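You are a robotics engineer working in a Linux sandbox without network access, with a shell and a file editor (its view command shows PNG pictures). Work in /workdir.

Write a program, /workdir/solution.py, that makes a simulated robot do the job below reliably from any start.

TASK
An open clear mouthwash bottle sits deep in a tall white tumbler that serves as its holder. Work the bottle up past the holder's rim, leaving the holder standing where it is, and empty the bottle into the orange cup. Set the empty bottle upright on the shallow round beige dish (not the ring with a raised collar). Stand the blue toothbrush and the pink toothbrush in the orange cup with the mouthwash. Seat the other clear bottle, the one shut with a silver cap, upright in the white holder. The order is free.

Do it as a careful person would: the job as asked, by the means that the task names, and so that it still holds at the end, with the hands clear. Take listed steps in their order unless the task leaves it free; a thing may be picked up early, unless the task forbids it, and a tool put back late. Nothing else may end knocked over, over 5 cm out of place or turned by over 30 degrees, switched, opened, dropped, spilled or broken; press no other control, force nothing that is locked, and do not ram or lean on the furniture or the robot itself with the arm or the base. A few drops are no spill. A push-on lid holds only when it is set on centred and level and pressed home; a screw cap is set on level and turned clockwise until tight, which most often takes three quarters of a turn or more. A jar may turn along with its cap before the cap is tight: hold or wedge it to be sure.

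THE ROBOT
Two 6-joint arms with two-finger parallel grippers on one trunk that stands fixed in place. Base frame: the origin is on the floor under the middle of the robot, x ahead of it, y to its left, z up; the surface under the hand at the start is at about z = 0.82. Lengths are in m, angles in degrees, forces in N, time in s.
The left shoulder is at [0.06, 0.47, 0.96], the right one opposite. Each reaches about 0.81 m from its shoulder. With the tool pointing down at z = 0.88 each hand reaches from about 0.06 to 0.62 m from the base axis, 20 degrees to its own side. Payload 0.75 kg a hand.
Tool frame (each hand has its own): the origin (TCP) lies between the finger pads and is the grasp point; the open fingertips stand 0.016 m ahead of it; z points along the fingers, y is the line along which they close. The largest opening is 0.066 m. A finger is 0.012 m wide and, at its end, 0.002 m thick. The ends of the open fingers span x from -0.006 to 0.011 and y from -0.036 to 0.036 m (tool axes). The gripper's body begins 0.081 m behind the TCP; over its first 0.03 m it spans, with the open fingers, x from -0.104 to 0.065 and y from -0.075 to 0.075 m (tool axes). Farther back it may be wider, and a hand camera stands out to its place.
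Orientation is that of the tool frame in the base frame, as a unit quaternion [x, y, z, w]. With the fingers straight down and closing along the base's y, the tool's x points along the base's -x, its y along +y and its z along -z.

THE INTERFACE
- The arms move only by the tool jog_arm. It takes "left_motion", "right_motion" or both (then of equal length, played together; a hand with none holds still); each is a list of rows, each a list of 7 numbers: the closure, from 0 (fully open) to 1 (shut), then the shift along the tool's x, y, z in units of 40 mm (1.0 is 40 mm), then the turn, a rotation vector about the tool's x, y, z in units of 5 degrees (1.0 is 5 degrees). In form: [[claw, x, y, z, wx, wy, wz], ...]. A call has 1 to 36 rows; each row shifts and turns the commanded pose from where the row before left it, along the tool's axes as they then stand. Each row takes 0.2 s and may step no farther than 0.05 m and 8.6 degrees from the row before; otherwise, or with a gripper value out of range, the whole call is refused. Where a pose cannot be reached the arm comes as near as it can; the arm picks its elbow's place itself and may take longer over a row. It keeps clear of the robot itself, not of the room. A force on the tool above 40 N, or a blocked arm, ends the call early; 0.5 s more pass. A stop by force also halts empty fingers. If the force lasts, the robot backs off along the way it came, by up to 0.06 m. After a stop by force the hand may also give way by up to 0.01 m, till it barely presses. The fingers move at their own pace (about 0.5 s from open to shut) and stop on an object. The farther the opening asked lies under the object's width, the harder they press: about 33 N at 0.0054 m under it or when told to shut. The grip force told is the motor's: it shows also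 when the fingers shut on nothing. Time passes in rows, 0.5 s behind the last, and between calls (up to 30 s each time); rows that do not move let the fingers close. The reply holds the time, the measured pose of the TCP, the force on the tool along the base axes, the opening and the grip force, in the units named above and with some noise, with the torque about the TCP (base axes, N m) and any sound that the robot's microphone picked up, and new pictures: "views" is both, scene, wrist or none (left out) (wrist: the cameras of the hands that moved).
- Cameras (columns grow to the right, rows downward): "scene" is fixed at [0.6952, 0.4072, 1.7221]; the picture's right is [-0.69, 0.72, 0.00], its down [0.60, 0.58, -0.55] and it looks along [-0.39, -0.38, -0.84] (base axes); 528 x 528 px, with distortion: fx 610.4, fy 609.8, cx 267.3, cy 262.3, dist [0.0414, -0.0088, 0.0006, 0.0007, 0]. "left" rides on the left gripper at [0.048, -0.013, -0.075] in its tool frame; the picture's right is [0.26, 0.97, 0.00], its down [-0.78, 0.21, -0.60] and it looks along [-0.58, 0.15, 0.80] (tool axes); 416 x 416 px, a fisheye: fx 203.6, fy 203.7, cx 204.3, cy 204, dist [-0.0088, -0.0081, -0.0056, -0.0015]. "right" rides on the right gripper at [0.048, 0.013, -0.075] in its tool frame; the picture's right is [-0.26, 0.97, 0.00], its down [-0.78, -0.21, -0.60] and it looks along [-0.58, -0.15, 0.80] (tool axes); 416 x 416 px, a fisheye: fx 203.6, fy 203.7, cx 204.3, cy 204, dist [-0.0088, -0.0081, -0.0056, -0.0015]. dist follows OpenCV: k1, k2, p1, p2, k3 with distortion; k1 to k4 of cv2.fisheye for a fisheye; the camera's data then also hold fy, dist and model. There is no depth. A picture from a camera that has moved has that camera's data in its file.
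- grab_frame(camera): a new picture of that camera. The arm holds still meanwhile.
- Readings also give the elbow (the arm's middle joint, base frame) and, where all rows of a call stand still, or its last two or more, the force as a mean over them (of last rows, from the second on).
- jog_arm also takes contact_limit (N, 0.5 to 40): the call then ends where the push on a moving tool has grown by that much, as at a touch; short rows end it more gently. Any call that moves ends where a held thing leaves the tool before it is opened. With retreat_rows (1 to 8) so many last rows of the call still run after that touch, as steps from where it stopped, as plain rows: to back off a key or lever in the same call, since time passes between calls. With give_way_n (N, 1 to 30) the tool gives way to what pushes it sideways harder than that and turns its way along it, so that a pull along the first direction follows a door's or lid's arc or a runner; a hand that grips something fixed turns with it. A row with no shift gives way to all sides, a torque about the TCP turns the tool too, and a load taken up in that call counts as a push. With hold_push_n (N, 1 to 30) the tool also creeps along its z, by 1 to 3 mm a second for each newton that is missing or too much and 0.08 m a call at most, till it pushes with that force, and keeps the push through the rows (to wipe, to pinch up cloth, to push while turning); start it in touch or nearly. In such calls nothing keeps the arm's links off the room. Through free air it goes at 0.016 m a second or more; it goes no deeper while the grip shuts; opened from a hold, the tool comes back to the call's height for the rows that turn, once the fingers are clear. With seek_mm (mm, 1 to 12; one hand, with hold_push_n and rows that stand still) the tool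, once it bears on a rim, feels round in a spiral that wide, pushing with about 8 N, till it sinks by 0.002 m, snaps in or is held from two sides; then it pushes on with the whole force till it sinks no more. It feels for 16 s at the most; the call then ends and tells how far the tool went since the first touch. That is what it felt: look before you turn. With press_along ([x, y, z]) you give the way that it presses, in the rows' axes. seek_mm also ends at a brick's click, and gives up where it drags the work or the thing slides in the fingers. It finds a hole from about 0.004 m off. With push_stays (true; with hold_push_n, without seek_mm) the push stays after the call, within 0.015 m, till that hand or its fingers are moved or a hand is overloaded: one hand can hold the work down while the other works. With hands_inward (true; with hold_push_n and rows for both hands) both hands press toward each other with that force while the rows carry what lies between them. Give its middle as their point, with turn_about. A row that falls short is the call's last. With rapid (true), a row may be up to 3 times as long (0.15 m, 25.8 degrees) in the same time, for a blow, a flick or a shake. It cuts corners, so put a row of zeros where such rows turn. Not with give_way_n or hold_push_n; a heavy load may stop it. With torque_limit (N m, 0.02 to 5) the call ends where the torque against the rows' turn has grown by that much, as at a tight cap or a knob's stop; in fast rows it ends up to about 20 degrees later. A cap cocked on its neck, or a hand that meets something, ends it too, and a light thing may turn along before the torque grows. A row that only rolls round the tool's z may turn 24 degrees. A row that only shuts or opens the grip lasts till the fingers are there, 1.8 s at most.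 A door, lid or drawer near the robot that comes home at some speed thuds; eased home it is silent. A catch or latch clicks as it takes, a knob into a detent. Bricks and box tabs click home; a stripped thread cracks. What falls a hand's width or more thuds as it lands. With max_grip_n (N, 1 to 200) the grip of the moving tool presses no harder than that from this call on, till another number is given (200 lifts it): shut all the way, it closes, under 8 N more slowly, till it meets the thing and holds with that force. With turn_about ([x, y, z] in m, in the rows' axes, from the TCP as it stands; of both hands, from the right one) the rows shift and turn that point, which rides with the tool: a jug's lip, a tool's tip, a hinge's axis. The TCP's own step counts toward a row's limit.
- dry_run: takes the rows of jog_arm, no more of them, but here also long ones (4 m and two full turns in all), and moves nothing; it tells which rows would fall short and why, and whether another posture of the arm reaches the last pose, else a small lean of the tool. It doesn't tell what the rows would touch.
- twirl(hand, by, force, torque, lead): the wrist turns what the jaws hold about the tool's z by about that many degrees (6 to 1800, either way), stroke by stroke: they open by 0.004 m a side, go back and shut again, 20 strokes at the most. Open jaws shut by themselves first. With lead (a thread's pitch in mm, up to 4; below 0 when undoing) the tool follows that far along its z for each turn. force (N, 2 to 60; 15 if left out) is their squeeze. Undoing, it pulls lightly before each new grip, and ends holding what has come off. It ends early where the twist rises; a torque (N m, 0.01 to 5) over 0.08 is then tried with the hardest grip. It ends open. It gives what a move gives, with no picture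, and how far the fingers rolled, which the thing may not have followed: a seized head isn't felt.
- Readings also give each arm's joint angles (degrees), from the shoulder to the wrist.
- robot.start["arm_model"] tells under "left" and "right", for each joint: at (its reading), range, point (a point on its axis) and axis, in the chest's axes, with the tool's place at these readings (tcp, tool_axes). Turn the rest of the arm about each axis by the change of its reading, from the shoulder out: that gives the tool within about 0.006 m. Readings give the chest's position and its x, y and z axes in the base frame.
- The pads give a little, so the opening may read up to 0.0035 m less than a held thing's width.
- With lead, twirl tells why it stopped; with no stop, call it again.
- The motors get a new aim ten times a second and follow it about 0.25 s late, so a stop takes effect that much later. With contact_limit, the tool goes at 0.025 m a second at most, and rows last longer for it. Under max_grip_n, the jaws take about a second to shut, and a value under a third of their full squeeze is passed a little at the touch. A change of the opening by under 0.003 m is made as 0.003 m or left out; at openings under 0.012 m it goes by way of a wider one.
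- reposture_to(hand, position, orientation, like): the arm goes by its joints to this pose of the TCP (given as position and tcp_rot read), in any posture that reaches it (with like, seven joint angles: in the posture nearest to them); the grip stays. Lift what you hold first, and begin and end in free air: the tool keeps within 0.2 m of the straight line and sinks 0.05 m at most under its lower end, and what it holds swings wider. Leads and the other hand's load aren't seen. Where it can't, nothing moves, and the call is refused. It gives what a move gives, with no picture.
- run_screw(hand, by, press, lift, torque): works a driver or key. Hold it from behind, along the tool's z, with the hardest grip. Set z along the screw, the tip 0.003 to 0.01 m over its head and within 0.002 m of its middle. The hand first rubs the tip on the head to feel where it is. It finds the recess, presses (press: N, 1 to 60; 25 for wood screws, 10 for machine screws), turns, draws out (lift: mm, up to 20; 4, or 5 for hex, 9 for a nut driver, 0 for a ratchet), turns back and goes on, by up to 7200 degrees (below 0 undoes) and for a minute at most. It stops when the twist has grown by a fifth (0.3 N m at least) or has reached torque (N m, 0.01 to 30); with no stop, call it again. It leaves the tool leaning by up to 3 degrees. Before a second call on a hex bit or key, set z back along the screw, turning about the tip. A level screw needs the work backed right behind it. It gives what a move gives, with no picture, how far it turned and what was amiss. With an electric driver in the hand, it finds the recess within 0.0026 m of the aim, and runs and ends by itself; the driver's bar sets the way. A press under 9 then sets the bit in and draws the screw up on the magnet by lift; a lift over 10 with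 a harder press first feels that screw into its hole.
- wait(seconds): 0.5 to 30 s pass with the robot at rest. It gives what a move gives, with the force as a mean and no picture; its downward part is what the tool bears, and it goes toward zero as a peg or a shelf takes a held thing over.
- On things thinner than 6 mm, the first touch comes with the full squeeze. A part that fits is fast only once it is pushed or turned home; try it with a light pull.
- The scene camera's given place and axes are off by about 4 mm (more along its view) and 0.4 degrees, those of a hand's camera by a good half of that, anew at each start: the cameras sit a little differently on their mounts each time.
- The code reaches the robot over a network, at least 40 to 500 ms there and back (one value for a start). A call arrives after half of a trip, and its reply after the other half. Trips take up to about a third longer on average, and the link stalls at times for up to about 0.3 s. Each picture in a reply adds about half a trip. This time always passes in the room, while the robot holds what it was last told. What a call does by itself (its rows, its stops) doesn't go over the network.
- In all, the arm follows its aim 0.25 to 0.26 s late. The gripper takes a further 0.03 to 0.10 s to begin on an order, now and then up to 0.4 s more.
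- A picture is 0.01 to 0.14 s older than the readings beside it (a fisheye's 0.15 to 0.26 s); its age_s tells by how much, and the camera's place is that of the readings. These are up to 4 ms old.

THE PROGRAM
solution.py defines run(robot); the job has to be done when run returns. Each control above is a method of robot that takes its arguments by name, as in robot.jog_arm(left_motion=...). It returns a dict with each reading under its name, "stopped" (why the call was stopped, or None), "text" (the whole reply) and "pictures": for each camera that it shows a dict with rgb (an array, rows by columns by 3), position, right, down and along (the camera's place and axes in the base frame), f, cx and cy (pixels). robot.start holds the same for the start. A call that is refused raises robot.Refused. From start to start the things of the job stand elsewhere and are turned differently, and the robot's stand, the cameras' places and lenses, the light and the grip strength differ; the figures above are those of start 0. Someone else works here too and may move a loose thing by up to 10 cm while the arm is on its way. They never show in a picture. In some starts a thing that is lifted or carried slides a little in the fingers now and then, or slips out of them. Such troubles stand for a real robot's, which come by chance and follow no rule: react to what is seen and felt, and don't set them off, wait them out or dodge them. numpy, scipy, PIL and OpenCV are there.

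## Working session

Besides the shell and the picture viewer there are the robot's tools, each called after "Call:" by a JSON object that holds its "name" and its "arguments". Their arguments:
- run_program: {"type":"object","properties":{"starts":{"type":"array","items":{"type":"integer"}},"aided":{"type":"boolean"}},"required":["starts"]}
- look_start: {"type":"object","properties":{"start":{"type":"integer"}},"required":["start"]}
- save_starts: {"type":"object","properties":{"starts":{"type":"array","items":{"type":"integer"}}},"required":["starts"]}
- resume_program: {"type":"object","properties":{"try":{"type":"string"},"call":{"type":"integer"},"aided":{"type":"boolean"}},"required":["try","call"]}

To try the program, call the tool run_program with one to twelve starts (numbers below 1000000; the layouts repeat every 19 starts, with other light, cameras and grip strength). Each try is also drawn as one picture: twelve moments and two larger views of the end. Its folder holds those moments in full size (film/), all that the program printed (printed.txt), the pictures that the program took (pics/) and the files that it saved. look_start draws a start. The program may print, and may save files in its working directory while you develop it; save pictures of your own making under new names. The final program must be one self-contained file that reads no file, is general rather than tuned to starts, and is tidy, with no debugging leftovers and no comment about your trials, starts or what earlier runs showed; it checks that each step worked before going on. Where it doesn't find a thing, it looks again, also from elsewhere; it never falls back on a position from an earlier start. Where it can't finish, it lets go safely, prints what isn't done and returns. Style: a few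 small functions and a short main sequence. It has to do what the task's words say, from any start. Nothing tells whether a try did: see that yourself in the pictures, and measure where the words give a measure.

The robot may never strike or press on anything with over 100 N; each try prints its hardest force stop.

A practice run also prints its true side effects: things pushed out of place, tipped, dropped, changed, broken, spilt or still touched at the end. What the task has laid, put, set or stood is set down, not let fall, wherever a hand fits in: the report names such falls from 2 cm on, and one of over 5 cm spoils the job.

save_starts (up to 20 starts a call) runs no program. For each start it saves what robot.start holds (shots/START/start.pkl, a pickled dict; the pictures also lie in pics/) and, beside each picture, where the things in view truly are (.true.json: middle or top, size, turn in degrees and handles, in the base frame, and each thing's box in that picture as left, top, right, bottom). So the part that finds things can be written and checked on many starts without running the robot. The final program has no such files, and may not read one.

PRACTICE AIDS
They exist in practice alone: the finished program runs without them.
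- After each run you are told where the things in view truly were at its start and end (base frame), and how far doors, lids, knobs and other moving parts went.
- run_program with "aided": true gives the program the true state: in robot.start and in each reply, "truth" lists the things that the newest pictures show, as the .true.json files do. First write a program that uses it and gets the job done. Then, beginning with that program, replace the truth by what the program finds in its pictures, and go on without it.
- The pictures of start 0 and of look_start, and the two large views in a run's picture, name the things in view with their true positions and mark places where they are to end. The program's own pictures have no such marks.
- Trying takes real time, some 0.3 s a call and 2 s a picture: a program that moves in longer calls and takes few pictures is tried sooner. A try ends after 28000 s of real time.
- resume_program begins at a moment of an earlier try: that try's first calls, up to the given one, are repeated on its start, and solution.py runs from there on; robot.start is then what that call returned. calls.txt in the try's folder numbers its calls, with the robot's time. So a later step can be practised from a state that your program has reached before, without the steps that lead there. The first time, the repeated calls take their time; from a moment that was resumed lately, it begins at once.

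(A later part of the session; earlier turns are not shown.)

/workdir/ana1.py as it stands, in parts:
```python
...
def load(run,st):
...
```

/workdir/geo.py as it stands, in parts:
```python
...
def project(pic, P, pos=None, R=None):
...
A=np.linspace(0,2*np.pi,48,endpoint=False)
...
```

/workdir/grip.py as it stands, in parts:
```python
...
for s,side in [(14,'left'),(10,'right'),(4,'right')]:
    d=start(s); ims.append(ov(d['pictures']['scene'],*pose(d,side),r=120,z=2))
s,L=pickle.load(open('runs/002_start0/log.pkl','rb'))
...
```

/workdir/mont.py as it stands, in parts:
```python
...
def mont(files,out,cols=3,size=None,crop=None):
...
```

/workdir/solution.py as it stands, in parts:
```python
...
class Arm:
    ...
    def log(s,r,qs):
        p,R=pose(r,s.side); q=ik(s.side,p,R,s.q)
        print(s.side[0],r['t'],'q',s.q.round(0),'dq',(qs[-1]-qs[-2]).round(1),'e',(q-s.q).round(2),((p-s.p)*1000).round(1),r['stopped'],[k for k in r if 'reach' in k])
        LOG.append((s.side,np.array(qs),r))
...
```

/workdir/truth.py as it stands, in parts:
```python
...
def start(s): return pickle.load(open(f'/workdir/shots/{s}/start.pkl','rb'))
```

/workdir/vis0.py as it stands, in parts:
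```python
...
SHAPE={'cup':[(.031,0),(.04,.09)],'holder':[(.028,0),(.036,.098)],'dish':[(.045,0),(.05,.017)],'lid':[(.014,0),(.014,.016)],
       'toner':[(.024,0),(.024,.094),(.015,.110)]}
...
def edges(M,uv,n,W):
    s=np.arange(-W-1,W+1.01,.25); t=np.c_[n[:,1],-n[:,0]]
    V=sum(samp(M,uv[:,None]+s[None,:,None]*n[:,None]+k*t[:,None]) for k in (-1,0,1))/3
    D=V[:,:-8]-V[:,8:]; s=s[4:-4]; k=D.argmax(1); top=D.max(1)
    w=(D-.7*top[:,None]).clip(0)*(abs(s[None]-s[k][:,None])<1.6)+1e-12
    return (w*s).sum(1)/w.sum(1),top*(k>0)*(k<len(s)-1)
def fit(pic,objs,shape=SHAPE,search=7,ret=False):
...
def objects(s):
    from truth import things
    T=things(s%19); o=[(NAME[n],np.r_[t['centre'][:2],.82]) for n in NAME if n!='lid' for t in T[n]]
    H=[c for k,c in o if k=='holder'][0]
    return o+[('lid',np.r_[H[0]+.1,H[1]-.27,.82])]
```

```bash
cd /workdir; df -h . | tail -1; cat > fitfinger.py <<'E'
from vis0 import *; from truth import start; from core import *
MR={'right':np.array([[-0.256,-0.775,-0.577],[0.967,-0.205,-0.153],[0,-0.597,0.802]]),'left':np.array([[0.256,-0.775,-0.577],[0.967,0.205,0.153],[0,-0.597,0.802]])}
MR={k:Rot.from_matrix(v).as_matrix() for k,v in MR.items()}; MP={'right':np.array([.0478,.0127,-.075]),'left':np.array([.0478,-.0127,-.075])}
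def model(g):
    V=np.array([[g[0],g[1],-.010],[g[2],g[3],.016],[g[4],g[3],.016],[g[5],g[6],-.020]]); P=[];T=[]
    for s in (1,-1):
        for a,b,n in zip(V[:-1]*[1,s,1],V[1:]*[1,s,1],(8,3,8)):
            for t in np.linspace(0,1,n+2)[1:-1]: P.append(a+(b-a)*t); T.append((b-a)*s)
    return np.array(P),np.array(T)
def pn(pic,g,pos,R):
    P,T=model(g); uv=project(pic,P,pos,R); t=project(pic,P+T*1e-3,pos,R)-uv; n=np.c_[-t[:,1],t[:,0]]; return P,uv,n/np.linalg.norm(n,axis=1)[:,None]
g=np.array([.016,.048,.0095,.0335,0,-.0095,.0335]); D=[]
for s in range(20):
    d=start(s)
    for side in ('right','left'):
        pic=d['pictures'][side]; I=cv2.GaussianBlur(pic['rgb'].astype(np.float32).mean(2),(0,0),.6); D.append([side,pic,-I/(cv2.GaussianBlur(I,(0,0),8)+30),np.zeros(7)])
for W in (9,5,3,2,2):
    O=[]
    for d in D:
        side,pic,M,x=d; cam=lambda x,side=side:(MP[side]+x[:3],Rot.from_rotvec(x[3:6]).as_matrix()@MR[side])
        P,uv,n=pn(pic,g,*cam(x)); s,top=edges(M,uv,n,W); ok=top>.15; U=(uv+s[:,None]*n)[ok]; n=n[ok]
        f=lambda x,g,pic=pic,ok=ok,U=U,n=n,cam=cam:np.r_[((project(pic,model(g)[0][ok],*cam(x))-U)*n).sum(1)+x[6],x[:3]/.002*.3,x[3:6]/.004*.3,x[6]*.3]
        d[3]=least_squares(f,x,args=(g,),loss='cauchy',f_scale=.5).x; O.append((f,ok.mean()))
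    from scipy.sparse import lil_matrix
    sz=[len(f(d[3],g)) for (f,_),d in zip(O,D)]; S=lil_matrix((sum(sz),7+7*40)); S[:,:7]=1; o=0
    for i,k in enumerate(sz): S[o:o+k,7+7*i:14+7*i]=1; o+=k
    r=least_squares(lambda v:np.concatenate([f(v[7+7*i:14+7*i],v[:7]) for i,(f,_) in enumerate(O)]),np.r_[g,np.concatenate([d[3] for d in D])],jac_sparsity=S,loss='soft_l1',f_scale=.5,x_scale='jac',max_nfev=25)
    g=r.x[:7]
    for i,d in enumerate(D): d[3]=r.x[7+7*i:14+7*i]
    print(g*1000,np.median(abs(r.fun)),np.mean([o for _,o in O]))
X=np.array([d[3] for d in D])*[1000,1000,1000,57,57,57,1]; print(X.mean(0),X.std(0)); print(X[18])
E
python3 fitfinger.py
cat > fitshape.py <<'E'
from vis0 import *; import pickle; from truth import start
np.set_printoptions(precision=2,suppress=True,linewidth=200)
pics=[(start(s)['pictures'][c],objects(s)) for s in range(19) for c in ('scene','right')]
pics+=[(r['pictures'][side],objects(9)) for side,qs,r in pickle.load(open('runs/003_start9/log.pkl','rb'))[1] if side in r['pictures']]
shape={k:[list(a) for a in v] for k,v in SHAPE.items()}; shape['holder'][0][0]=.027
keys=[(k,i) for k in ('cup','holder','dish','toner') for i in range(2)]
for it in range(3):
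    H=np.zeros((8,8)); b=np.zeros(8); rr=[]
    for pic,objs in pics:
        F=fit(pic,objs,shape,search=7 if pic['model']=='fisheye' else 1.4)
        if F is None or len(F['O'])<3 or np.median(abs(F['res']))>.35: continue
        P,U,n=[np.concatenate([o[i] for o in F['O']]) for i in (1,2,3)]; B=np.zeros((len(P),3,8)); j=0
        for o in F['O']:
            k=o[0]; rel=o[1]-o[5]; u=rel*[1,1,0]; u/=np.linalg.norm(u,axis=1)[:,None]
            if k!='lid':
                t=(rel[:,2]/shape[k][1][1]).clip(0,1); B[j:j+len(u),:,keys.index((k,0))]=u*(1-t)[:,None]; B[j:j+len(u),:,keys.index((k,1))]=u*t[:,None]
            j+=len(u)
        f=lambda x:((project(pic,P+B@x[6:],F['pos']+x[:3],Rot.from_rotvec(x[3:6]).as_matrix()@F['R'])-U)*n).sum(1)
        r=f(np.zeros(14)); J=np.array([(f(e*1e-5)-r)/1e-5 for e in np.eye(14)]).T; w=1/(1+(r/.5)**2); A=J.T@(J*w[:,None])+np.diag([1e3]*6+[0]*8); g=J.T@(w*r)
        K=A[6:,:6]@np.linalg.inv(A[:6,:6]); H+=A[6:,6:]-K@A[:6,6:]; b+=g[6:]-K@g[:6]; rr.append(np.median(abs(r)))
    d=-np.linalg.solve(H,b)*1.3
    for (k,i),v in zip(keys,d): shape[k][i][0]+=v
    print(len(rr),np.mean(rr).round(3),np.array([shape[k][i][0] for k,i in keys])*1000)
E
python3 fitshape.py
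```

```text
/dev/vda        252G  1.5G   80G   2% /
[ 14.922  42.576   9.567  32.899  -0.672 -12.03   35.524] 0.10221786231335919 0.955263157894737
[ 14.594  44.646   9.437  33.02   -0.664 -12.432  35.948] 0.08773199980066647 0.9763157894736842
[ 14.59   44.711   9.449  33.003  -0.687 -12.483  35.956] 0.08753807687536161 0.9703947368421051
[ 14.594  44.713   9.454  33.     -0.689 -12.497  35.965] 0.08789184877841025 0.9703947368421051
[ 14.591  44.728   9.455  33.001  -0.686 -12.504  35.971] 0.08907455888026108 0.9703947368421051
[-0.008  0.509  0.156 -0.042  0.004  0.03   0.007] [1.633 1.34  2.099 0.126 0.095 0.177 0.187]
[ 0.704  2.292  0.073 -0.137  0.165  0.304  0.075]
51 0.243 [31.3  39.49 25.96 36.27 44.08 49.97 23.56 23.8 ]
55 0.228 [31.42 39.37 25.2  36.29 43.23 49.96 23.4  23.66]
56 0.222 [31.43 39.35 24.73 36.3  42.61 49.98 23.36 23.58]
```

```bash
mkdir -p /workdir/src; cd /workdir; cat > src/a_kin.py <<'E'
"""Empty the mouthwash into the cup, stand the toothbrushes in it and swap the two bottles.

The arms' readings are some degrees off, so the robot first works out its joint offsets and
camera mounts from its own pictures. Everything after that is planned in the corrected frame,
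and each thing is measured again from close by just before it is touched.
Lengths are in metres, angles in degrees.
"""
import itertools
from collections import namedtuple

import cv2
import numpy as np
from scipy.ndimage import map_coordinates
from scipy.optimize import least_squares
from scipy.spatial.transform import Rotation

TABLE = 0.82
WORK_AREA = (np.array([0.17, -0.52]), np.array([0.56, 0.44]))
UP = np.array([0.0, 0.0, 1.0])


class Trouble(Exception):
    """A step did not go as it should."""


# ---------------------------------------------------------------- kinematics

SHOULDER = {"right": np.array([0.06, -0.47, 0.96]), "left": np.array([0.06, 0.47, 0.96])}
JOINT_SIGN = {"right": np.ones(6), "left": np.array([-1, 1, 1, -1, 1, -1])}
JOINT_LOW = np.array([-175, -104, 2, -175, -105, -175])
JOINT_HIGH = np.array([175, 70, 178, 175, 126, 175])
UPPER_ARM, FOREARM, HAND_LENGTH = np.array([0.06, 0.0, 0.3]), 0.3, 0.2


def turn_y(angle):
    c, s = np.cos(np.radians(angle)), np.sin(np.radians(angle))
    return np.array([[c, 0, s], [0, 1, 0], [-s, 0, c]])


def turn_z(angle):
    c, s = np.cos(np.radians(angle)), np.sin(np.radians(angle))
    return np.array([[c, -s, 0], [s, c, 0], [0, 0, 1]])


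def facing(heading, pitch, roll=0):
    """Tool axes with the fingers toward a heading, pitched down from level and then rolled."""
    return turn_z(heading) @ turn_y(90 + pitch) @ turn_z(roll)


def heading_of(vector):
    return np.degrees(np.arctan2(vector[1], vector[0]))


def forward(side, q):
    """Position and axes of the tool at the joint angles q."""
    upper = turn_z(q[0]) @ turn_y(q[1])
    fore = upper @ turn_y(q[2])
    axes = fore @ turn_z(q[3]) @ turn_y(q[4]) @ turn_z(q[5])
    return SHOULDER[side] + upper @ UPPER_ARM + FOREARM * fore[:, 2] + HAND_LENGTH * axes[:, 2], axes


def postures(side, position, axes):
    """The joint angles that reach a pose, with the wrist bent down and up; none if too far."""
    wrist = position - HAND_LENGTH * axes[:, 2] - SHOULDER[side]
    span, upper = np.linalg.norm(wrist), np.linalg.norm(UPPER_ARM)
    if not 0.05 < span < upper + FOREARM:
        return []
    crank = np.arctan2(UPPER_ARM[0], UPPER_ARM[2])
    at_shoulder = np.arccos((upper ** 2 + span ** 2 - FOREARM ** 2) / (2 * upper * span))
    at_elbow = np.arccos((upper ** 2 + FOREARM ** 2 - span ** 2) / (2 * upper * FOREARM))
    arm = [heading_of(wrist), np.degrees(np.arccos(wrist[2] / span) - at_shoulder - crank),
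           np.degrees(np.pi - at_elbow + crank)]
    w = (turn_z(arm[0]) @ turn_y(arm[1] + arm[2])).T @ axes
    return [np.r_[arm, np.degrees([np.arctan2(s * w[1, 2], s * w[0, 2]), s * np.arccos(w[2, 2].clip(-1, 1)),
                                   np.arctan2(s * w[2, 1], -s * w[2, 0])])] for s in (1, -1)]


def joint_path(side, poses, q):
    """Joint angles along the poses, going on smoothly from q; None if that can't be done."""
    path = []
    for pose in poses:
        options = [p for p in postures(side, *pose) if np.abs(p - q).max() < 30]
        if not options:
            return None
        q = options[0]
        path.append(q)
    return np.array(path)


def joint_room(path):
    """Least distance of a path from the joints' ends and from the straight, singular wrist."""
    path = np.atleast_2d(path)
    return min((path - JOINT_LOW).min(), (JOINT_HIGH - path).min(), np.abs(path[:, 4]).min() - 8)


def eased(count):
    """Fractions of a move that starts and ends gently."""
    t = np.linspace(0, 1, int(np.ceil(max(count, 1))) + 1)[1:]
    return t - 0.1 * np.sin(2 * np.pi * t)


def straight(*corners, step=0.018):
    """Poses along straight lines through the corner poses, the first one left out."""
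    poses = []
    for (p0, r0), (p1, r1) in zip(corners, corners[1:]):
        turn = Rotation.from_matrix(r0.T @ r1).as_rotvec()
        count = max(np.linalg.norm(p1 - p0) / step, np.degrees(np.linalg.norm(turn)) / 4)
        poses += [(p0 + t * (p1 - p0), r0 @ Rotation.from_rotvec(t * turn).as_matrix()) for t in eased(count)]
    return poses


def read_joints(reply, side):
    """The motors' angles, taken from the tool's pose, which is given more finely."""
    coarse = np.delete(reply[side + "_joint angles"], 2) * JOINT_SIGN[side]
    axes = Rotation.from_quat(reply[side + "_tcp_rot"]).as_matrix()
    fine = joint_path(side, [(np.array(reply[side + "_position"]), axes)], coarse)
    return coarse if fine is None else coarse + (fine[0] - coarse).clip(-0.3, 0.3)

E
cat > src/b_see.py <<'E'

# ---------------------------------------------------------------- seeing

# Round things as parts of (colour channel, profile of radius and height above the foot).
BLUER, REDDER, DARKER, EITHER = range(4)
SHAPES = {
    "cup": [(REDDER, [(0.0314, 0.0), (0.0395, 0.090)])],
    "holder": [(BLUER, [(0.026, 0.0), (0.0362, 0.098)])],
    "dish": [(BLUER, [(0.044, 0.0), (0.050, 0.017)])],
    "bottle": [(BLUER, [(0.0236, 0.0), (0.0236, 0.105), (0.016, 0.123)]),
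               (BLUER, [(0.013, 0.123), (0.013, 0.138)])],
    "capped": [(BLUER, [(0.0236, 0.0), (0.0236, 0.094), (0.016, 0.109)]),
               (EITHER, [(0.014, 0.110), (0.014, 0.126)])],
}
# Corners of an open finger's outline near its tip, and the hand cameras' mounts (tool frame).
FINGER_OUTLINE = np.array([[0.0146, 0.0447, -0.010], [0.0095, 0.033, 0.016],
                           [-0.0007, 0.033, 0.016], [-0.0125, 0.036, -0.020]])
MOUNT = {side: (np.array([0.0478, 0.0127 * s, -0.075]), turn_z(14.83 * s) @ turn_y(-36.67) @ turn_z(90))
         for side, s in (("right", 1), ("left", -1))}
# Likely size of a camera's errors: shift (m), turn (rad) and its arm's joint offsets (degrees).
ERROR_SIZE = {"scene": np.r_[[0.005] * 3, [0.006] * 3],
              "right": np.r_[[0.002] * 3, [0.003] * 3, 1.5, 1.5, 1.5, 3, 3, 3]}
ERROR_SIZE["left"] = ERROR_SIZE["right"]

Edges = namedtuple("Edges", "points pixels normals")
Sighting = namedtuple("Sighting", "view name foot support edges")


class View:
    """One picture, where it was taken from, and its colours as they differ from the wood."""

    def __init__(self, reply, camera, errors):
        self.camera, self.errors, self.picture = camera, errors, reply["pictures"][camera]
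        self.joints = None if camera == "scene" else read_joints(reply, camera)
        self.rgb = cv2.GaussianBlur(self.picture["rgb"].astype(np.float32), (0, 0), 0.6)
        red, green, blue = cv2.split(self.rgb)
        spots = self.project(table_grid(*WORK_AREA, 0.008))
        wood = np.array([sample(plane, spots) for plane in (red, green, blue)])
        wood = wood[:, (wood[0] > 70) & (wood[0] > wood[2])]
        self.wood = np.median(wood / wood[0], axis=1) if wood.size else np.array([1, 0.88, 0.7])
        light = cv2.GaussianBlur(red, (0, 0), 8) + 30
        dark = -self.rgb.mean(axis=2) / light
        self.channels = [(blue - self.wood[2] * red) / light, (self.wood[1] * red - green) / light, dark, dark]

    def mount(self, errors):
        """The camera's place and axes on its hand, or in the room for the scene camera."""
        if self.joints is None:
            eye = np.array(self.picture["position"])
            axes = np.column_stack([self.picture[key] for key in ("right", "down", "along")])
        else:
            eye, axes = MOUNT[self.camera]
        return eye + errors[:3], Rotation.from_rotvec(errors[3:6]).as_matrix() @ axes

    def pose(self, errors=None):
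        """The camera's place and axes in the room."""
        errors = self.errors[self.camera] if errors is None else errors
        eye, axes = self.mount(errors)
        if self.joints is None:
            return eye, axes
        position, tool = forward(self.camera, self.joints + errors[6:])
        return position + tool @ eye, tool @ axes

    def project(self, points, pose=None):
        eye, axes = pose or self.pose()
        x, y, z = np.moveaxis((points - eye) @ axes, -1, 0)
        k = self.picture["dist"]
        if self.picture["model"] == "fisheye":
            radius = np.hypot(x, y) + 1e-12
            angle = np.minimum(np.arctan2(radius, z), 1.45)
            scale = angle * np.polyval([*k[::-1], 1], angle ** 2) / radius
            x, y = x * scale, y * scale
        else:
            x, y = x / np.maximum(z, 1e-3), y / np.maximum(z, 1e-3)
            square = np.minimum(x * x + y * y, 2)
            scale = np.polyval([k[4], k[1], k[0], 1], square)
            x, y = (x * scale + 2 * k[2] * x * y + k[3] * (square + 2 * x * x),
                    y * scale + 2 * k[3] * x * y + k[2] * (square + 2 * y * y))
        return np.stack([self.picture["cx"] + self.picture["f"] * x, self.picture["cy"] + self.picture["fy"] * y], -1)


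def sample(plane, pixels):
    return map_coordinates(plane, [pixels[..., 1], pixels[..., 0]], order=1, cval=np.nan)


def table_grid(low, high, step, height=TABLE):
    x, y = np.meshgrid(np.arange(low[0], high[0], step), np.arange(low[1], high[1], step), indexing="ij")
    return np.stack([x, y, np.full_like(x, height)], -1)


def unit(vectors):
    return vectors / np.linalg.norm(vectors, axis=-1, keepdims=True)


def part_outline(profile, eye):
    """Outline of a convex round part seen from eye: radius, height, angle and outward normal."""
    corners = np.array([(0, profile[0][1]), *profile, (0, profile[-1][1])])
    sides = np.diff(corners, axis=0)
    normals = unit(sides[:, ::-1] * [1, -1])
    distance = np.hypot(eye[0], eye[1]) + 1e-9
    lean = normals[:, 1] * eye[2] - (normals * corners[:-1]).sum(axis=1)
    rows = []
    for k in range(1, len(sides)):
        angles = np.linspace(0, 2 * np.pi, int(16 + 700 * corners[k, 0]), endpoint=False)
        below, above = (normals[j, 0] * distance * np.cos(angles) + lean[j] for j in (k - 1, k))
        rim = below * above < 0
        normal = unit(np.outer(np.abs(above[rim]), normals[k - 1]) + np.outer(np.abs(below[rim]), normals[k]))
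        rows += [(*corners[k], a, *n) for a, n in zip(angles[rim], normal)]
        if abs(lean[k]) < normals[k, 0] * distance:
            angle = np.arccos(-lean[k] / (normals[k, 0] * distance))
            shown = np.linalg.norm(np.cross(unit(eye), UP)) * np.linalg.norm(sides[k])
            count = int(np.ceil(shown / 0.006))
            rows += [(*(corners[k] + (i + 0.5) / count * sides[k]), a, *normals[k])
                     for i in range(count) for a in (angle, -angle)]
    return np.array(rows)


def outline(name, eye):
    """Points (from the foot), outward normals and channels of a thing's outline seen from eye."""
    parts = [(channel, part_outline(profile, eye)) for channel, profile in SHAPES[name]]
    radius, height, angle, out, up = np.vstack([rows for _, rows in parts]).T
    angle = angle + np.arctan2(eye[1], eye[0])
    cos, sin = np.cos(angle), np.sin(angle)
    return (np.column_stack([radius * cos, radius * sin, height]), np.column_stack([out * cos, out * sin, up]),
            np.concatenate([np.full(len(rows), channel) for channel, rows in parts]))


def contrast(view, channels, inside, outside):
    """How much each outline point stands out as it should; points lie along the first axis."""
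    result = np.zeros(inside.shape[:-1])
    for channel in set(channels):
        mine, plane = channels == channel, view.channels[channel]
        step = sample(plane, inside[mine]) - sample(plane, outside[mine])
        result[mine] = {EITHER: np.abs(step) / 4, DARKER: step / 4}.get(channel, step)
    return np.nan_to_num(result)


def match(view, name, feet):
    """How well the picture shows the thing at each foot position of a grid."""
    pose = view.pose()
    scores = np.zeros(feet.shape[:2])
    for i, j in itertools.product(range(0, feet.shape[0], 14), range(0, feet.shape[1], 14)):
        block = feet[i:i + 14, j:j + 14]
        points, normals, channels = outline(name, pose[0] - block.mean(axis=(0, 1)))
        inside, outside = (view.project((points + gap * normals)[::2, None, None] + block, pose)
                           for gap in (-0.003, 0.003))
        scores[i:i + 14, j:j + 14] = np.tanh(contrast(view, channels[::2], inside, outside) / 0.07).mean(axis=0)
    return scores


def trace(view, points, tangents, channels, pose, reach):
    """The strongest edge within reach pixels of each outline point, and which are clear ones."""
    pixels = view.project(points, pose)
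    along = unit(view.project(points + 1e-4 * tangents, pose) - pixels)
    normals = along[:, ::-1] * [-1, 1]
    steps = np.arange(-reach, reach + 0.1, 0.25)
    line = pixels[:, None] + steps[:, None] * normals[:, None]
    strength = np.mean([contrast(view, channels, line + (k * along - normals)[:, None],
                                 line + (k * along + normals)[:, None]) for k in (-1, 0, 1)], axis=0)
    best, peak = strength.argmax(axis=1), strength.max(axis=1)
    weight = (strength - 0.7 * peak[:, None]).clip(0) * (np.abs(steps - steps[best, None]) < 1.6) + 1e-12
    shift = (weight * steps).sum(axis=1) / weight.sum(axis=1)
    clear = (peak > 0.02) & (best > 0) & (best < len(steps) - 1)
    return Edges(points[clear], (pixels + shift[:, None] * normals)[clear], normals[clear])


def misfit(view, edges, pose, foot=0):
    """Distance in pixels from each traced edge to its outline point."""
    return ((view.project(edges.points + foot, pose) - edges.pixels) * edges.normals).sum(axis=1)


def measure(view, name, foot, height_doubt=0.003):
    """Fit the thing's outline to the picture, starting from a foot within a few millimetres."""
    pose, first = view.pose(), foot
    pixel = np.linalg.norm(foot + 0.05 * UP - pose[0]) / view.picture["f"]
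    for reach in (0.005, 0.003, 0.002):
        points, normals, channels = outline(name, pose[0] - foot)
        tangents = unit(np.cross(points + foot - pose[0], normals))
        edges = trace(view, points + foot, -tangents, channels, pose, max(round(reach / pixel), 2))
        edges = edges._replace(points=edges.points - foot)
        foot = least_squares(lambda f: np.r_[misfit(view, edges, pose, f), (f - first) / [0.02, 0.02, height_doubt]],
                             foot, loss="cauchy", f_scale=0.7, x_scale=0.001).x
    good = np.abs(misfit(view, edges, pose, foot)) < 0.9
    return Sighting(view, name, foot, good.sum() / len(points), Edges(*(column[good] for column in edges)))


def search(views, name, low, high, height=TABLE, taken=()):
    """The foot position within a rectangle, and off the taken places, that the views agree on."""
    feet = table_grid(low, high, 0.004, height)
    scores = np.mean([match(view, name, feet) for view in views], axis=0)
    for place in taken:
        scores[np.linalg.norm((feet - place)[..., :2], axis=-1) < 0.05] = -1
    return feet[np.unravel_index(scores.argmax(), scores.shape)]


def finger_edges(view):
    """The outline of the open fingers in a hand camera's picture (points in the tool frame)."""
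    rows = [(a + t * (b - a), s * (b - a)) for s in (1, -1)
            for a, b, count in zip(FINGER_OUTLINE[:-1] * [1, s, 1], FINGER_OUTLINE[1:] * [1, s, 1], (8, 3, 8))
            for t in np.linspace(0, 1, count + 2)[1:-1]]
    points, tangents = (np.array(column) for column in zip(*rows))
    errors = np.zeros(6)
    for reach in (10, 5, 2):
        edges = trace(view, points, unit(tangents), np.full(len(points), DARKER), view.mount(errors), reach)
        errors = least_squares(lambda e: np.r_[misfit(view, edges, view.mount(e)), 0.3 * e / ERROR_SIZE["right"][:6]],
                               errors, loss="cauchy", f_scale=0.7, x_scale=0.001).x
    return edges


def fit_errors(sightings, fingers):
    """The cameras' and joints' errors that make all sightings and finger outlines agree."""
    names = sorted({s.name for s in sightings})
    sizes = np.concatenate(list(ERROR_SIZE.values()))
    cuts = np.cumsum([len(size) for size in ERROR_SIZE.values()])
    places = [np.median([s.foot[:2] for s in sightings if s.name == name], axis=0) for name in names]

    def unpack(x):
        errors = dict(zip(ERROR_SIZE, np.split(x[:len(sizes)] * sizes, cuts)))
        return errors, {name: np.r_[xy, TABLE] for name, xy in zip(names, x[len(sizes):].reshape(-1, 2) / 100)}

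    def misses(x):
        errors, feet = unpack(x)
        poses = {view: view.pose(errors[view.camera]) for view in {s.view for s in sightings}}
        return ([misfit(s.view, s.edges, poses[s.view], feet[s.name]) for s in sightings],
                [3 * misfit(view, edges, view.mount(errors[view.camera])) for view, edges in fingers])

    x = np.r_[np.zeros(len(sizes)), np.ravel(places) * 100]
    for limit in (8, 3, 2):
        x = least_squares(lambda x: np.concatenate([*sum(misses(x), []), 3 * x[:len(sizes)]]), x,
                          loss="soft_l1", max_nfev=25).x
        sightings = [s for s, miss in zip(sightings, misses(x)[0]) if np.median(np.abs(miss)) < limit]
    return unpack(x)[0], sightings

E
cat > dev.py <<'E'
import glob, pickle, types, numpy as np, cv2
def lib():
    m=types.ModuleType('m'); exec(compile(''.join(open(f).read() for f in sorted(glob.glob('/workdir/src/[a-y]_*.py'))),'lib','exec'),m.__dict__); return m
np.set_printoptions(precision=2,suppress=True,linewidth=200)
def drawS(m,view,sights,z=2):
    im=cv2.resize(view.picture['rgb'],None,fx=z,fy=z,interpolation=cv2.INTER_CUBIC); pose=view.pose()
    for s in sights:
        for u in view.project(m.outline(s.name,pose[0]-s.foot)[0]+s.foot): cv2.circle(im,tuple(np.round((u+.5)*z-.5).astype(int)),1,(255,0,0),-1)
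        for u in s.edges.pixels: cv2.circle(im,tuple(np.round((u+.5)*z-.5).astype(int)),1,(0,170,0),-1)
    return im
E
cat > t1.py <<'E'
from dev import *; import time; from vis0 import objects
m=lib(); print(m.MOUNT['right'][1].round(3),m.MOUNT['left'][1].round(3))
s,L=pickle.load(open('runs/003_start9/log.pkl','rb')); T=dict(objects(9)); T['capped']=T['toner']
err={k:np.zeros(len(v)) for k,v in m.ERROR_SIZE.items()}
V=[m.View(r,c,err) for _,_,r in L for c in r['pictures']]
S=[]; t=time.time()
for i,v in enumerate(V):
    o=f'{i} {v.camera[0]} '
    for n in ('cup','holder','dish'):
        f=m.search([v],n,*m.WORK_AREA); g=m.measure(v,n,f,.02); o+=f'{n} {((g.foot-T[n])*1000).round()} {g.support:.2f} | '
        if g.support>.45: S.append(g)
    if i%3==0: print(o)
print(time.time()-t); t=time.time()
F=[(v,m.finger_edges(v)) for v in V if v.camera!='scene']; print([len(e.points) for _,e in F])
e,K=m.fit_errors(S,F); print(time.time()-t,len(S),len(K)); err.update(e)
for k,v in e.items(): print(k,v[:3]*1000,v[3:6]*57,v[6:])
for i,v in enumerate(V):
    o=f'{i} {v.camera[0]} '
    for n in ('cup','holder','dish','capped'):
        g=m.measure(v,n,m.search([v],n,T[n][:2]-.03,T[n][:2]+.03))
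        if g.support>.35: o+=f'{n} {((g.foot-T[n])*1000).round(1)} {g.support:.2f} | '
    print(o)
E
python3 t1.py | sed 's/  */ /g'
```

```text
[[-0.26 -0.78 -0.58]
 [ 0.97 -0.2 -0.15]
 [ 0. -0.6 0.8 ]] [[ 0.26 -0.78 -0.58]
 [ 0.97 0.2 0.15]
 [ 0. -0.6 0.8 ]]
0 s cup [-4. -0. -9.] 1.00 | holder [ -9. -13. -21.] 0.81 | dish [-4. 3. -5.] 0.60 | 
3 r cup [ 2. -19. -11.] 0.82 | holder [ -2. -18. -6.] 0.71 | dish [-43. 150. 4.] 0.84 | 
6 r cup [ -3. -17. -6.] 0.65 | holder [ -4. -14. -7.] 1.00 | dish [-68. 140. -7.] 1.00 | 
9 r cup [ 0. -18. -8.] 0.76 | holder [ -4. -18. -1.] 0.78 | dish [-54. 157. -7.] 1.00 | 
12 r cup [201. -79. 6.] 0.28 | holder [218. 333. 0.] 0.34 | dish [119. 559. 11.] 0.45 | 
15 r cup [ 40. 163. -5.] 0.37 | holder [ 98. 199. -2.] 0.30 | dish [137. 591. 5.] 0.47 | 
18 l cup [ 2. -11. 8.] 0.61 | holder [ -6. -26. 1.] 0.40 | dish [134. -45. 22.] 0.44 | 
21 l cup [ 1. -16. 9.] 0.85 | holder [ 105. -162. -1.] 0.57 | dish [133. -65. -1.] 0.25 | 
24 l cup [ -1. -16. 8.] 0.69 | holder [-14. -24. 10.] 0.71 | dish [-64. -37. 4.] 0.49 | 
27 l cup [ 5. -13. 7.] 0.69 | holder [ -4. -25. 2.] 0.41 | dish [ 2. -69. -10.] 0.56 | 
30 l cup [ 14. -11. 9.] 0.43 | holder [ 6. -13. 9.] 0.67 | dish [168. 107. -4.] 0.47 | 
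29.831580638885498
[38, 33, 35, 33, 33, 36, 38, 38, 37, 37, 38, 37, 36, 38, 33, 37, 36, 35, 38, 38, 38, 36, 37, 38, 38, 37, 36, 35, 32, 38]
9.847224950790405 73 49
scene [-2.65 6.91 12.21] [0.4 0.3 1.15] []
right [ 0.93 1.74 -0.3 ] [-0.37 0.11 0.12] [ 1.5 -0.13 0.18 -1.49 -3.24 -1.02]
left [2.62 0.15 2.42] [ 0.03 0.02 -0.04] [ 1.99 -0.04 0.78 -1.88 1.44 -4.22]
0 s cup [-0.8 5.7 0.7] 1.00 | holder [-1.5 -4.7 -9.8] 0.83 | dish [4.9 9.4 0.1] 0.60 | capped [ 5.9 2.3 -2.5] 0.58 | 
1 r cup [-2.4 4.2 0.7] 0.81 | holder [ 2.5 5.1 -1.7] 0.98 | dish [ 5.5 5.7 -4.9] 0.98 | 
2 r cup [-1.4 4.7 0.7] 0.89 | holder [2.2 5.2 0.2] 0.76 | dish [ 4.4 5.5 -3.1] 0.86 | 
3 r cup [-1.3 3.2 -0.2] 0.97 | holder [ 3.1 3.7 -1.7] 0.76 | dish [ 16.7 1.4 -14.7] 0.62 | 
4 r cup [-0.8 3.4 0.9] 0.79 | holder [ 2.9 4.1 -0.8] 0.92 | 
5 r cup [-1.3 4.6 0.2] 0.81 | holder [ 2.2 5.6 -0.8] 0.71 | dish [ 4.6 5.3 -2.6] 0.71 | 
6 r cup [-1.1 4.3 0.6] 0.93 | holder [ 2.4 4.1 -0.8] 1.00 | dish [ 6.2 3.9 -4.4] 0.94 | 
7 r cup [-2.4 3.4 2.1] 0.66 | holder [ 2.4 4.2 -0.9] 0.90 | dish [ 5.9 5. -4.3] 0.85 | 
8 r cup [-1.5 3.9 1.4] 0.98 | holder [ 3.2 4.1 -0.5] 0.63 | dish [12. 5.2 -0.5] 0.44 | capped [ 7.1 1.1 -1.8] 0.61 | 
9 r cup [-1.4 3.3 0.1] 0.98 | holder [ 2.7 4. -1.2] 1.00 | dish [ 6.2 5.3 -4.7] 0.65 | 
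10 r cup [-1.6 4.2 0.1] 0.97 | holder [ 2.5 4.4 -1.3] 0.98 | dish [ 4.9 5.6 -4.1] 0.87 | 
11 r cup [-1.7 4.6 1.1] 0.78 | holder [ 3.1 5.4 -1.3] 0.86 | dish [ 5.8 6.1 -4.3] 0.94 | 
12 r 
13 r cup [-0.7 7.8 0.6] 0.75 | holder [13. 27.6 -2. ] 0.38 | 
14 r cup [0.9 9.3 2. ] 0.52 | holder [4. 7.6 1.4] 0.46 | dish [ 9.6 9.1 -2.3] 0.55 | 
15 r cup [ 1.5 2.6 -0.4] 0.52 | 
16 s cup [-0.8 5.6 0.5] 0.98 | holder [ -2.6 -6.2 -11.5] 0.78 | dish [5. 9.5 0.1] 0.49 | 
17 l cup [-1. 4.5 -1.8] 0.98 | holder [ 4.2 -2.1 -4.5] 0.67 | dish [ 2.7 5.4 -0.1] 0.44 | 
18 l cup [-0.9 4.2 -1.3] 0.98 | holder [ 3.4 -0. 0.9] 0.51 | 
19 l cup [-0.3 5.6 -0.8] 1.00 | holder [ 2.7 0.1 -3.3] 0.88 | dish [3. 5.6 0.2] 0.49 | capped [ 3.7 -59.5 -25.8] 0.60 | 
20 l cup [-1. 4.6 -2.1] 0.98 | holder [ 5.4 -0.7 -2.6] 0.84 | capped [ 20.7 -65.6 -24.2] 0.68 | 
21 l cup [-1.8 4.3 -1.3] 0.88 | 
22 l cup [-1.4 4.8 -1.7] 0.92 | holder [ 3.9 -0.8 -3.2] 0.89 | dish [-10.7 4. -15.8] 0.49 | 
23 l cup [-0.9 4.2 -2.1] 0.92 | holder [ 2.4 -7. -8.5] 0.43 | 
24 l cup [-1.1 4.7 -1.2] 1.00 | holder [ 2.7 -0.6 -1.5] 0.86 | capped [ 5.6 -24.3 -8.4] 0.56 | 
25 l cup [-0.8 5.4 -1.3] 0.96 | holder [3.3 3. 2.3] 0.69 | 
26 l cup [-0.8 4.6 -3. ] 0.94 | holder [ 1.5 1.7 -2.2] 0.57 | dish [2.6 6.2 0. ] 0.40 | 
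27 l cup [-1.2 5.1 -1.9] 0.94 | holder [ 4.2 -0.7 -2.9] 0.65 | dish [ 3. 6. -0.8] 0.40 | 
28 l cup [-0.2 4. -1.7] 0.64 | holder [3.2 3.6 0.8] 0.48 | 
29 l cup [-0.2 4.2 -1.1] 0.48 | holder [ 4.8 -3.3 -1.7] 0.73 | capped [ 11.5 -34.5 -6.8] 0.74 | 
30 l cup [-1.4 4. -2.3] 0.62 | holder [ 6.8 -6.3 -3.2] 0.90 | capped [ 15.1 -35.9 -7.5] 0.65 | 
31 l cup [-0.1 4.4 -0.9] 0.64 | holder [ 6.2 -4.1 -1.6] 0.72 | capped [ 15. -53.1 -8.5] 0.72 | 
```

```bash
cd /workdir; cat > t2.py <<'E'
from dev import *; import vis0; from mont import mont; from truth import start
m=lib()
s,L=pickle.load(open('runs/003_start9/log.pkl','rb')); s2,L2=pickle.load(open('runs/002_start0/log.pkl','rb'))
P=[(L[2][3-1]['pictures']['right'],9),(L[6][2]['pictures']['right'],9),(L2[6][3]['pictures']['right'],0),(L2[8][3]['pictures']['right'],0),(start(8)['pictures']['right'],8),(start(13)['pictures']['scene'],13)]
ims=[]
for name,z,R in (('holder',.098,.045),('dish',.017,.06)):
  for pic,st in P:
    objs=vis0.objects(st); F=vis0.fit(pic,objs,search=7 if pic['model']=='fisheye' else 1.4); c=dict(objs)[name]
    g=np.linspace(-R,R,230); X=np.stack([*np.meshgrid(g,g),np.full((230,230),z)],-1)+c
    uv=vis0.project(pic,X,F['pos'],F['R']).astype(np.float32); im=cv2.remap(pic['rgb'],uv[...,0],uv[...,1],cv2.INTER_CUBIC).astype(np.float32)
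    lo,hi=np.percentile(im,[3,99.7]); ims.append(((im-lo)/(hi-lo)*255).clip(0,255).astype(np.uint8))
mont(ims,'v/a.png',6,230)
E
python3 t2.py
```

```text
(no output)
```

View /workdir/v/a.png

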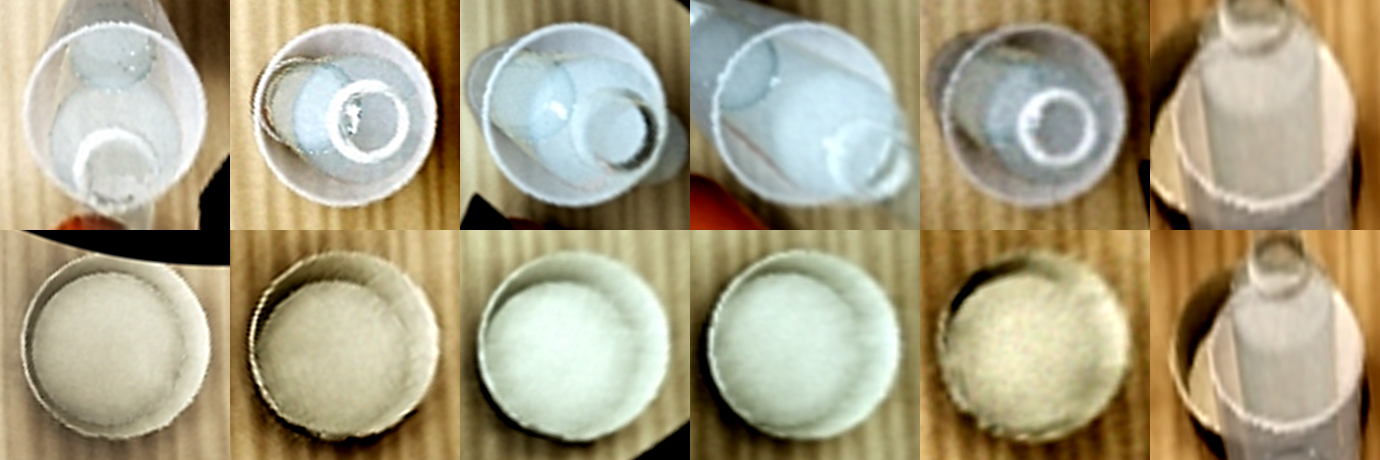

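```bash
cd /workdir; ls; ls src; cat src/a_kin.py
```

```text
ana1.py
core.py
dev.py
fitfinger.py
fitshape.py
geo.py
grip.py
kin.py
mont.py
pics
plan0.py
runs
shots
show.py
solution.py
src
start0
t1.py
t2.py
truth.py
v
vis0.py
a_kin.py
b_see.py
"""Empty the mouthwash into the cup, stand the toothbrushes in it and swap the two bottles.

The arms' readings are some degrees off, so the robot first works out its joint offsets and
camera mounts from its own pictures. Everything after that is planned in the corrected frame,
and each thing is measured again from close by just before it is touched.
Lengths are in metres, angles in degrees.
"""
import itertools
from collections import namedtuple

import cv2
import numpy as np
from scipy.ndimage import map_coordinates
from scipy.optimize import least_squares
from scipy.spatial.transform import Rotation

TABLE = 0.82
WORK_AREA = (np.array([0.17, -0.52]), np.array([0.56, 0.44]))
UP = np.array([0.0, 0.0, 1.0])


class Trouble(Exception):
    """A step did not go as it should."""


# ---------------------------------------------------------------- kinematics

SHOULDER = {"right": np.array([0.06, -0.47, 0.96]), "left": np.array([0.06, 0.47, 0.96])}
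JOINT_SIGN = {"right": np.ones(6), "left": np.array([-1, 1, 1, -1, 1, -1])}
JOINT_LOW = np.array([-175, -104, 2, -175, -105, -175])
JOINT_HIGH = np.array([175, 70, 178, 175, 126, 175])
UPPER_ARM, FOREARM, HAND_LENGTH = np.array([0.06, 0.0, 0.3]), 0.3, 0.2


def turn_y(angle):
    c, s = np.cos(np.radians(angle)), np.sin(np.radians(angle))
    return np.array([[c, 0, s], [0, 1, 0], [-s, 0, c]])


def turn_z(angle):
    c, s = np.cos(np.radians(angle)), np.sin(np.radians(angle))
    return np.array([[c, -s, 0], [s, c, 0], [0, 0, 1]])


def facing(heading, pitch, roll=0):
    """Tool axes with the fingers toward a heading, pitched down from level and then rolled."""
    return turn_z(heading) @ turn_y(90 + pitch) @ turn_z(roll)


def heading_of(vector):
    return np.degrees(np.arctan2(vector[1], vector[0]))


def forward(side, q):
    """Position and axes of the tool at the joint angles q."""
    upper = turn_z(q[0]) @ turn_y(q[1])
    fore = upper @ turn_y(q[2])
    axes = fore @ turn_z(q[3]) @ turn_y(q[4]) @ turn_z(q[5])
    return SHOULDER[side] + upper @ UPPER_ARM + FOREARM * fore[:, 2] + HAND_LENGTH * axes[:, 2], axes


def postures(side, position, axes):
    """The joint angles that reach a pose, with the wrist bent down and up; none if too far."""
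    wrist = position - HAND_LENGTH * axes[:, 2] - SHOULDER[side]
    span, upper = np.linalg.norm(wrist), np.linalg.norm(UPPER_ARM)
    if not 0.05 < span < upper + FOREARM:
        return []
    crank = np.arctan2(UPPER_ARM[0], UPPER_ARM[2])
    at_shoulder = np.arccos((upper ** 2 + span ** 2 - FOREARM ** 2) / (2 * upper * span))
    at_elbow = np.arccos((upper ** 2 + FOREARM ** 2 - span ** 2) / (2 * upper * FOREARM))
    arm = [heading_of(wrist), np.degrees(np.arccos(wrist[2] / span) - at_shoulder - crank),
           np.degrees(np.pi - at_elbow + crank)]
    w = (turn_z(arm[0]) @ turn_y(arm[1] + arm[2])).T @ axes
    return [np.r_[arm, np.degrees([np.arctan2(s * w[1, 2], s * w[0, 2]), s * np.arccos(w[2, 2].clip(-1, 1)),
                                   np.arctan2(s * w[2, 1], -s * w[2, 0])])] for s in (1, -1)]


def joint_path(side, poses, q):
    """Joint angles along the poses, going on smoothly from q; None if that can't be done."""
    path = []
    for pose in poses:
        options = [p for p in postures(side, *pose) if np.abs(p - q).max() < 30]
        if not options:
            return None
        q = options[0]
        path.append(q)


def joint_room(path):
    """Least distance of a path from the joints' ends and from the straight, singular wrist."""
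    path = np.atleast_2d(path)
    return min((path - JOINT_LOW).min(), (JOINT_HIGH - path).min(), np.abs(path[:, 4]).min() - 8)


def eased(count):
    """Fractions of a move that starts and ends gently."""
    t = np.linspace(0, 1, int(np.ceil(max(count, 1))) + 1)[1:]
    return t - 0.1 * np.sin(2 * np.pi * t)


def straight(*corners, step=0.018):
    """Poses along straight lines through the corner poses, the first one left out."""
    poses = []
    for (p0, r0), (p1, r1) in zip(corners, corners[1:]):
        turn = Rotation.from_matrix(r0.T @ r1).as_rotvec()
        count = max(np.linalg.norm(p1 - p0) / step, np.degrees(np.linalg.norm(turn)) / 4)
        poses += [(p0 + t * (p1 - p0), r0 @ Rotation.from_rotvec(t * turn).as_matrix()) for t in eased(count)]
    return poses


def read_joints(reply, side):
    """The motors' angles, taken from the tool's pose, which is given more finely."""
    coarse = np.delete(reply[side + "_joint angles"], 2) * JOINT_SIGN[side]
    axes = Rotation.from_quat(reply[side + "_tcp_rot"]).as_matrix()
    fine = joint_path(side, [(np.array(reply[side + "_position"]), axes)], coarse)
    return coarse if fine is None else coarse + (fine[0] - coarse).clip(-0.3, 0.3)
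```

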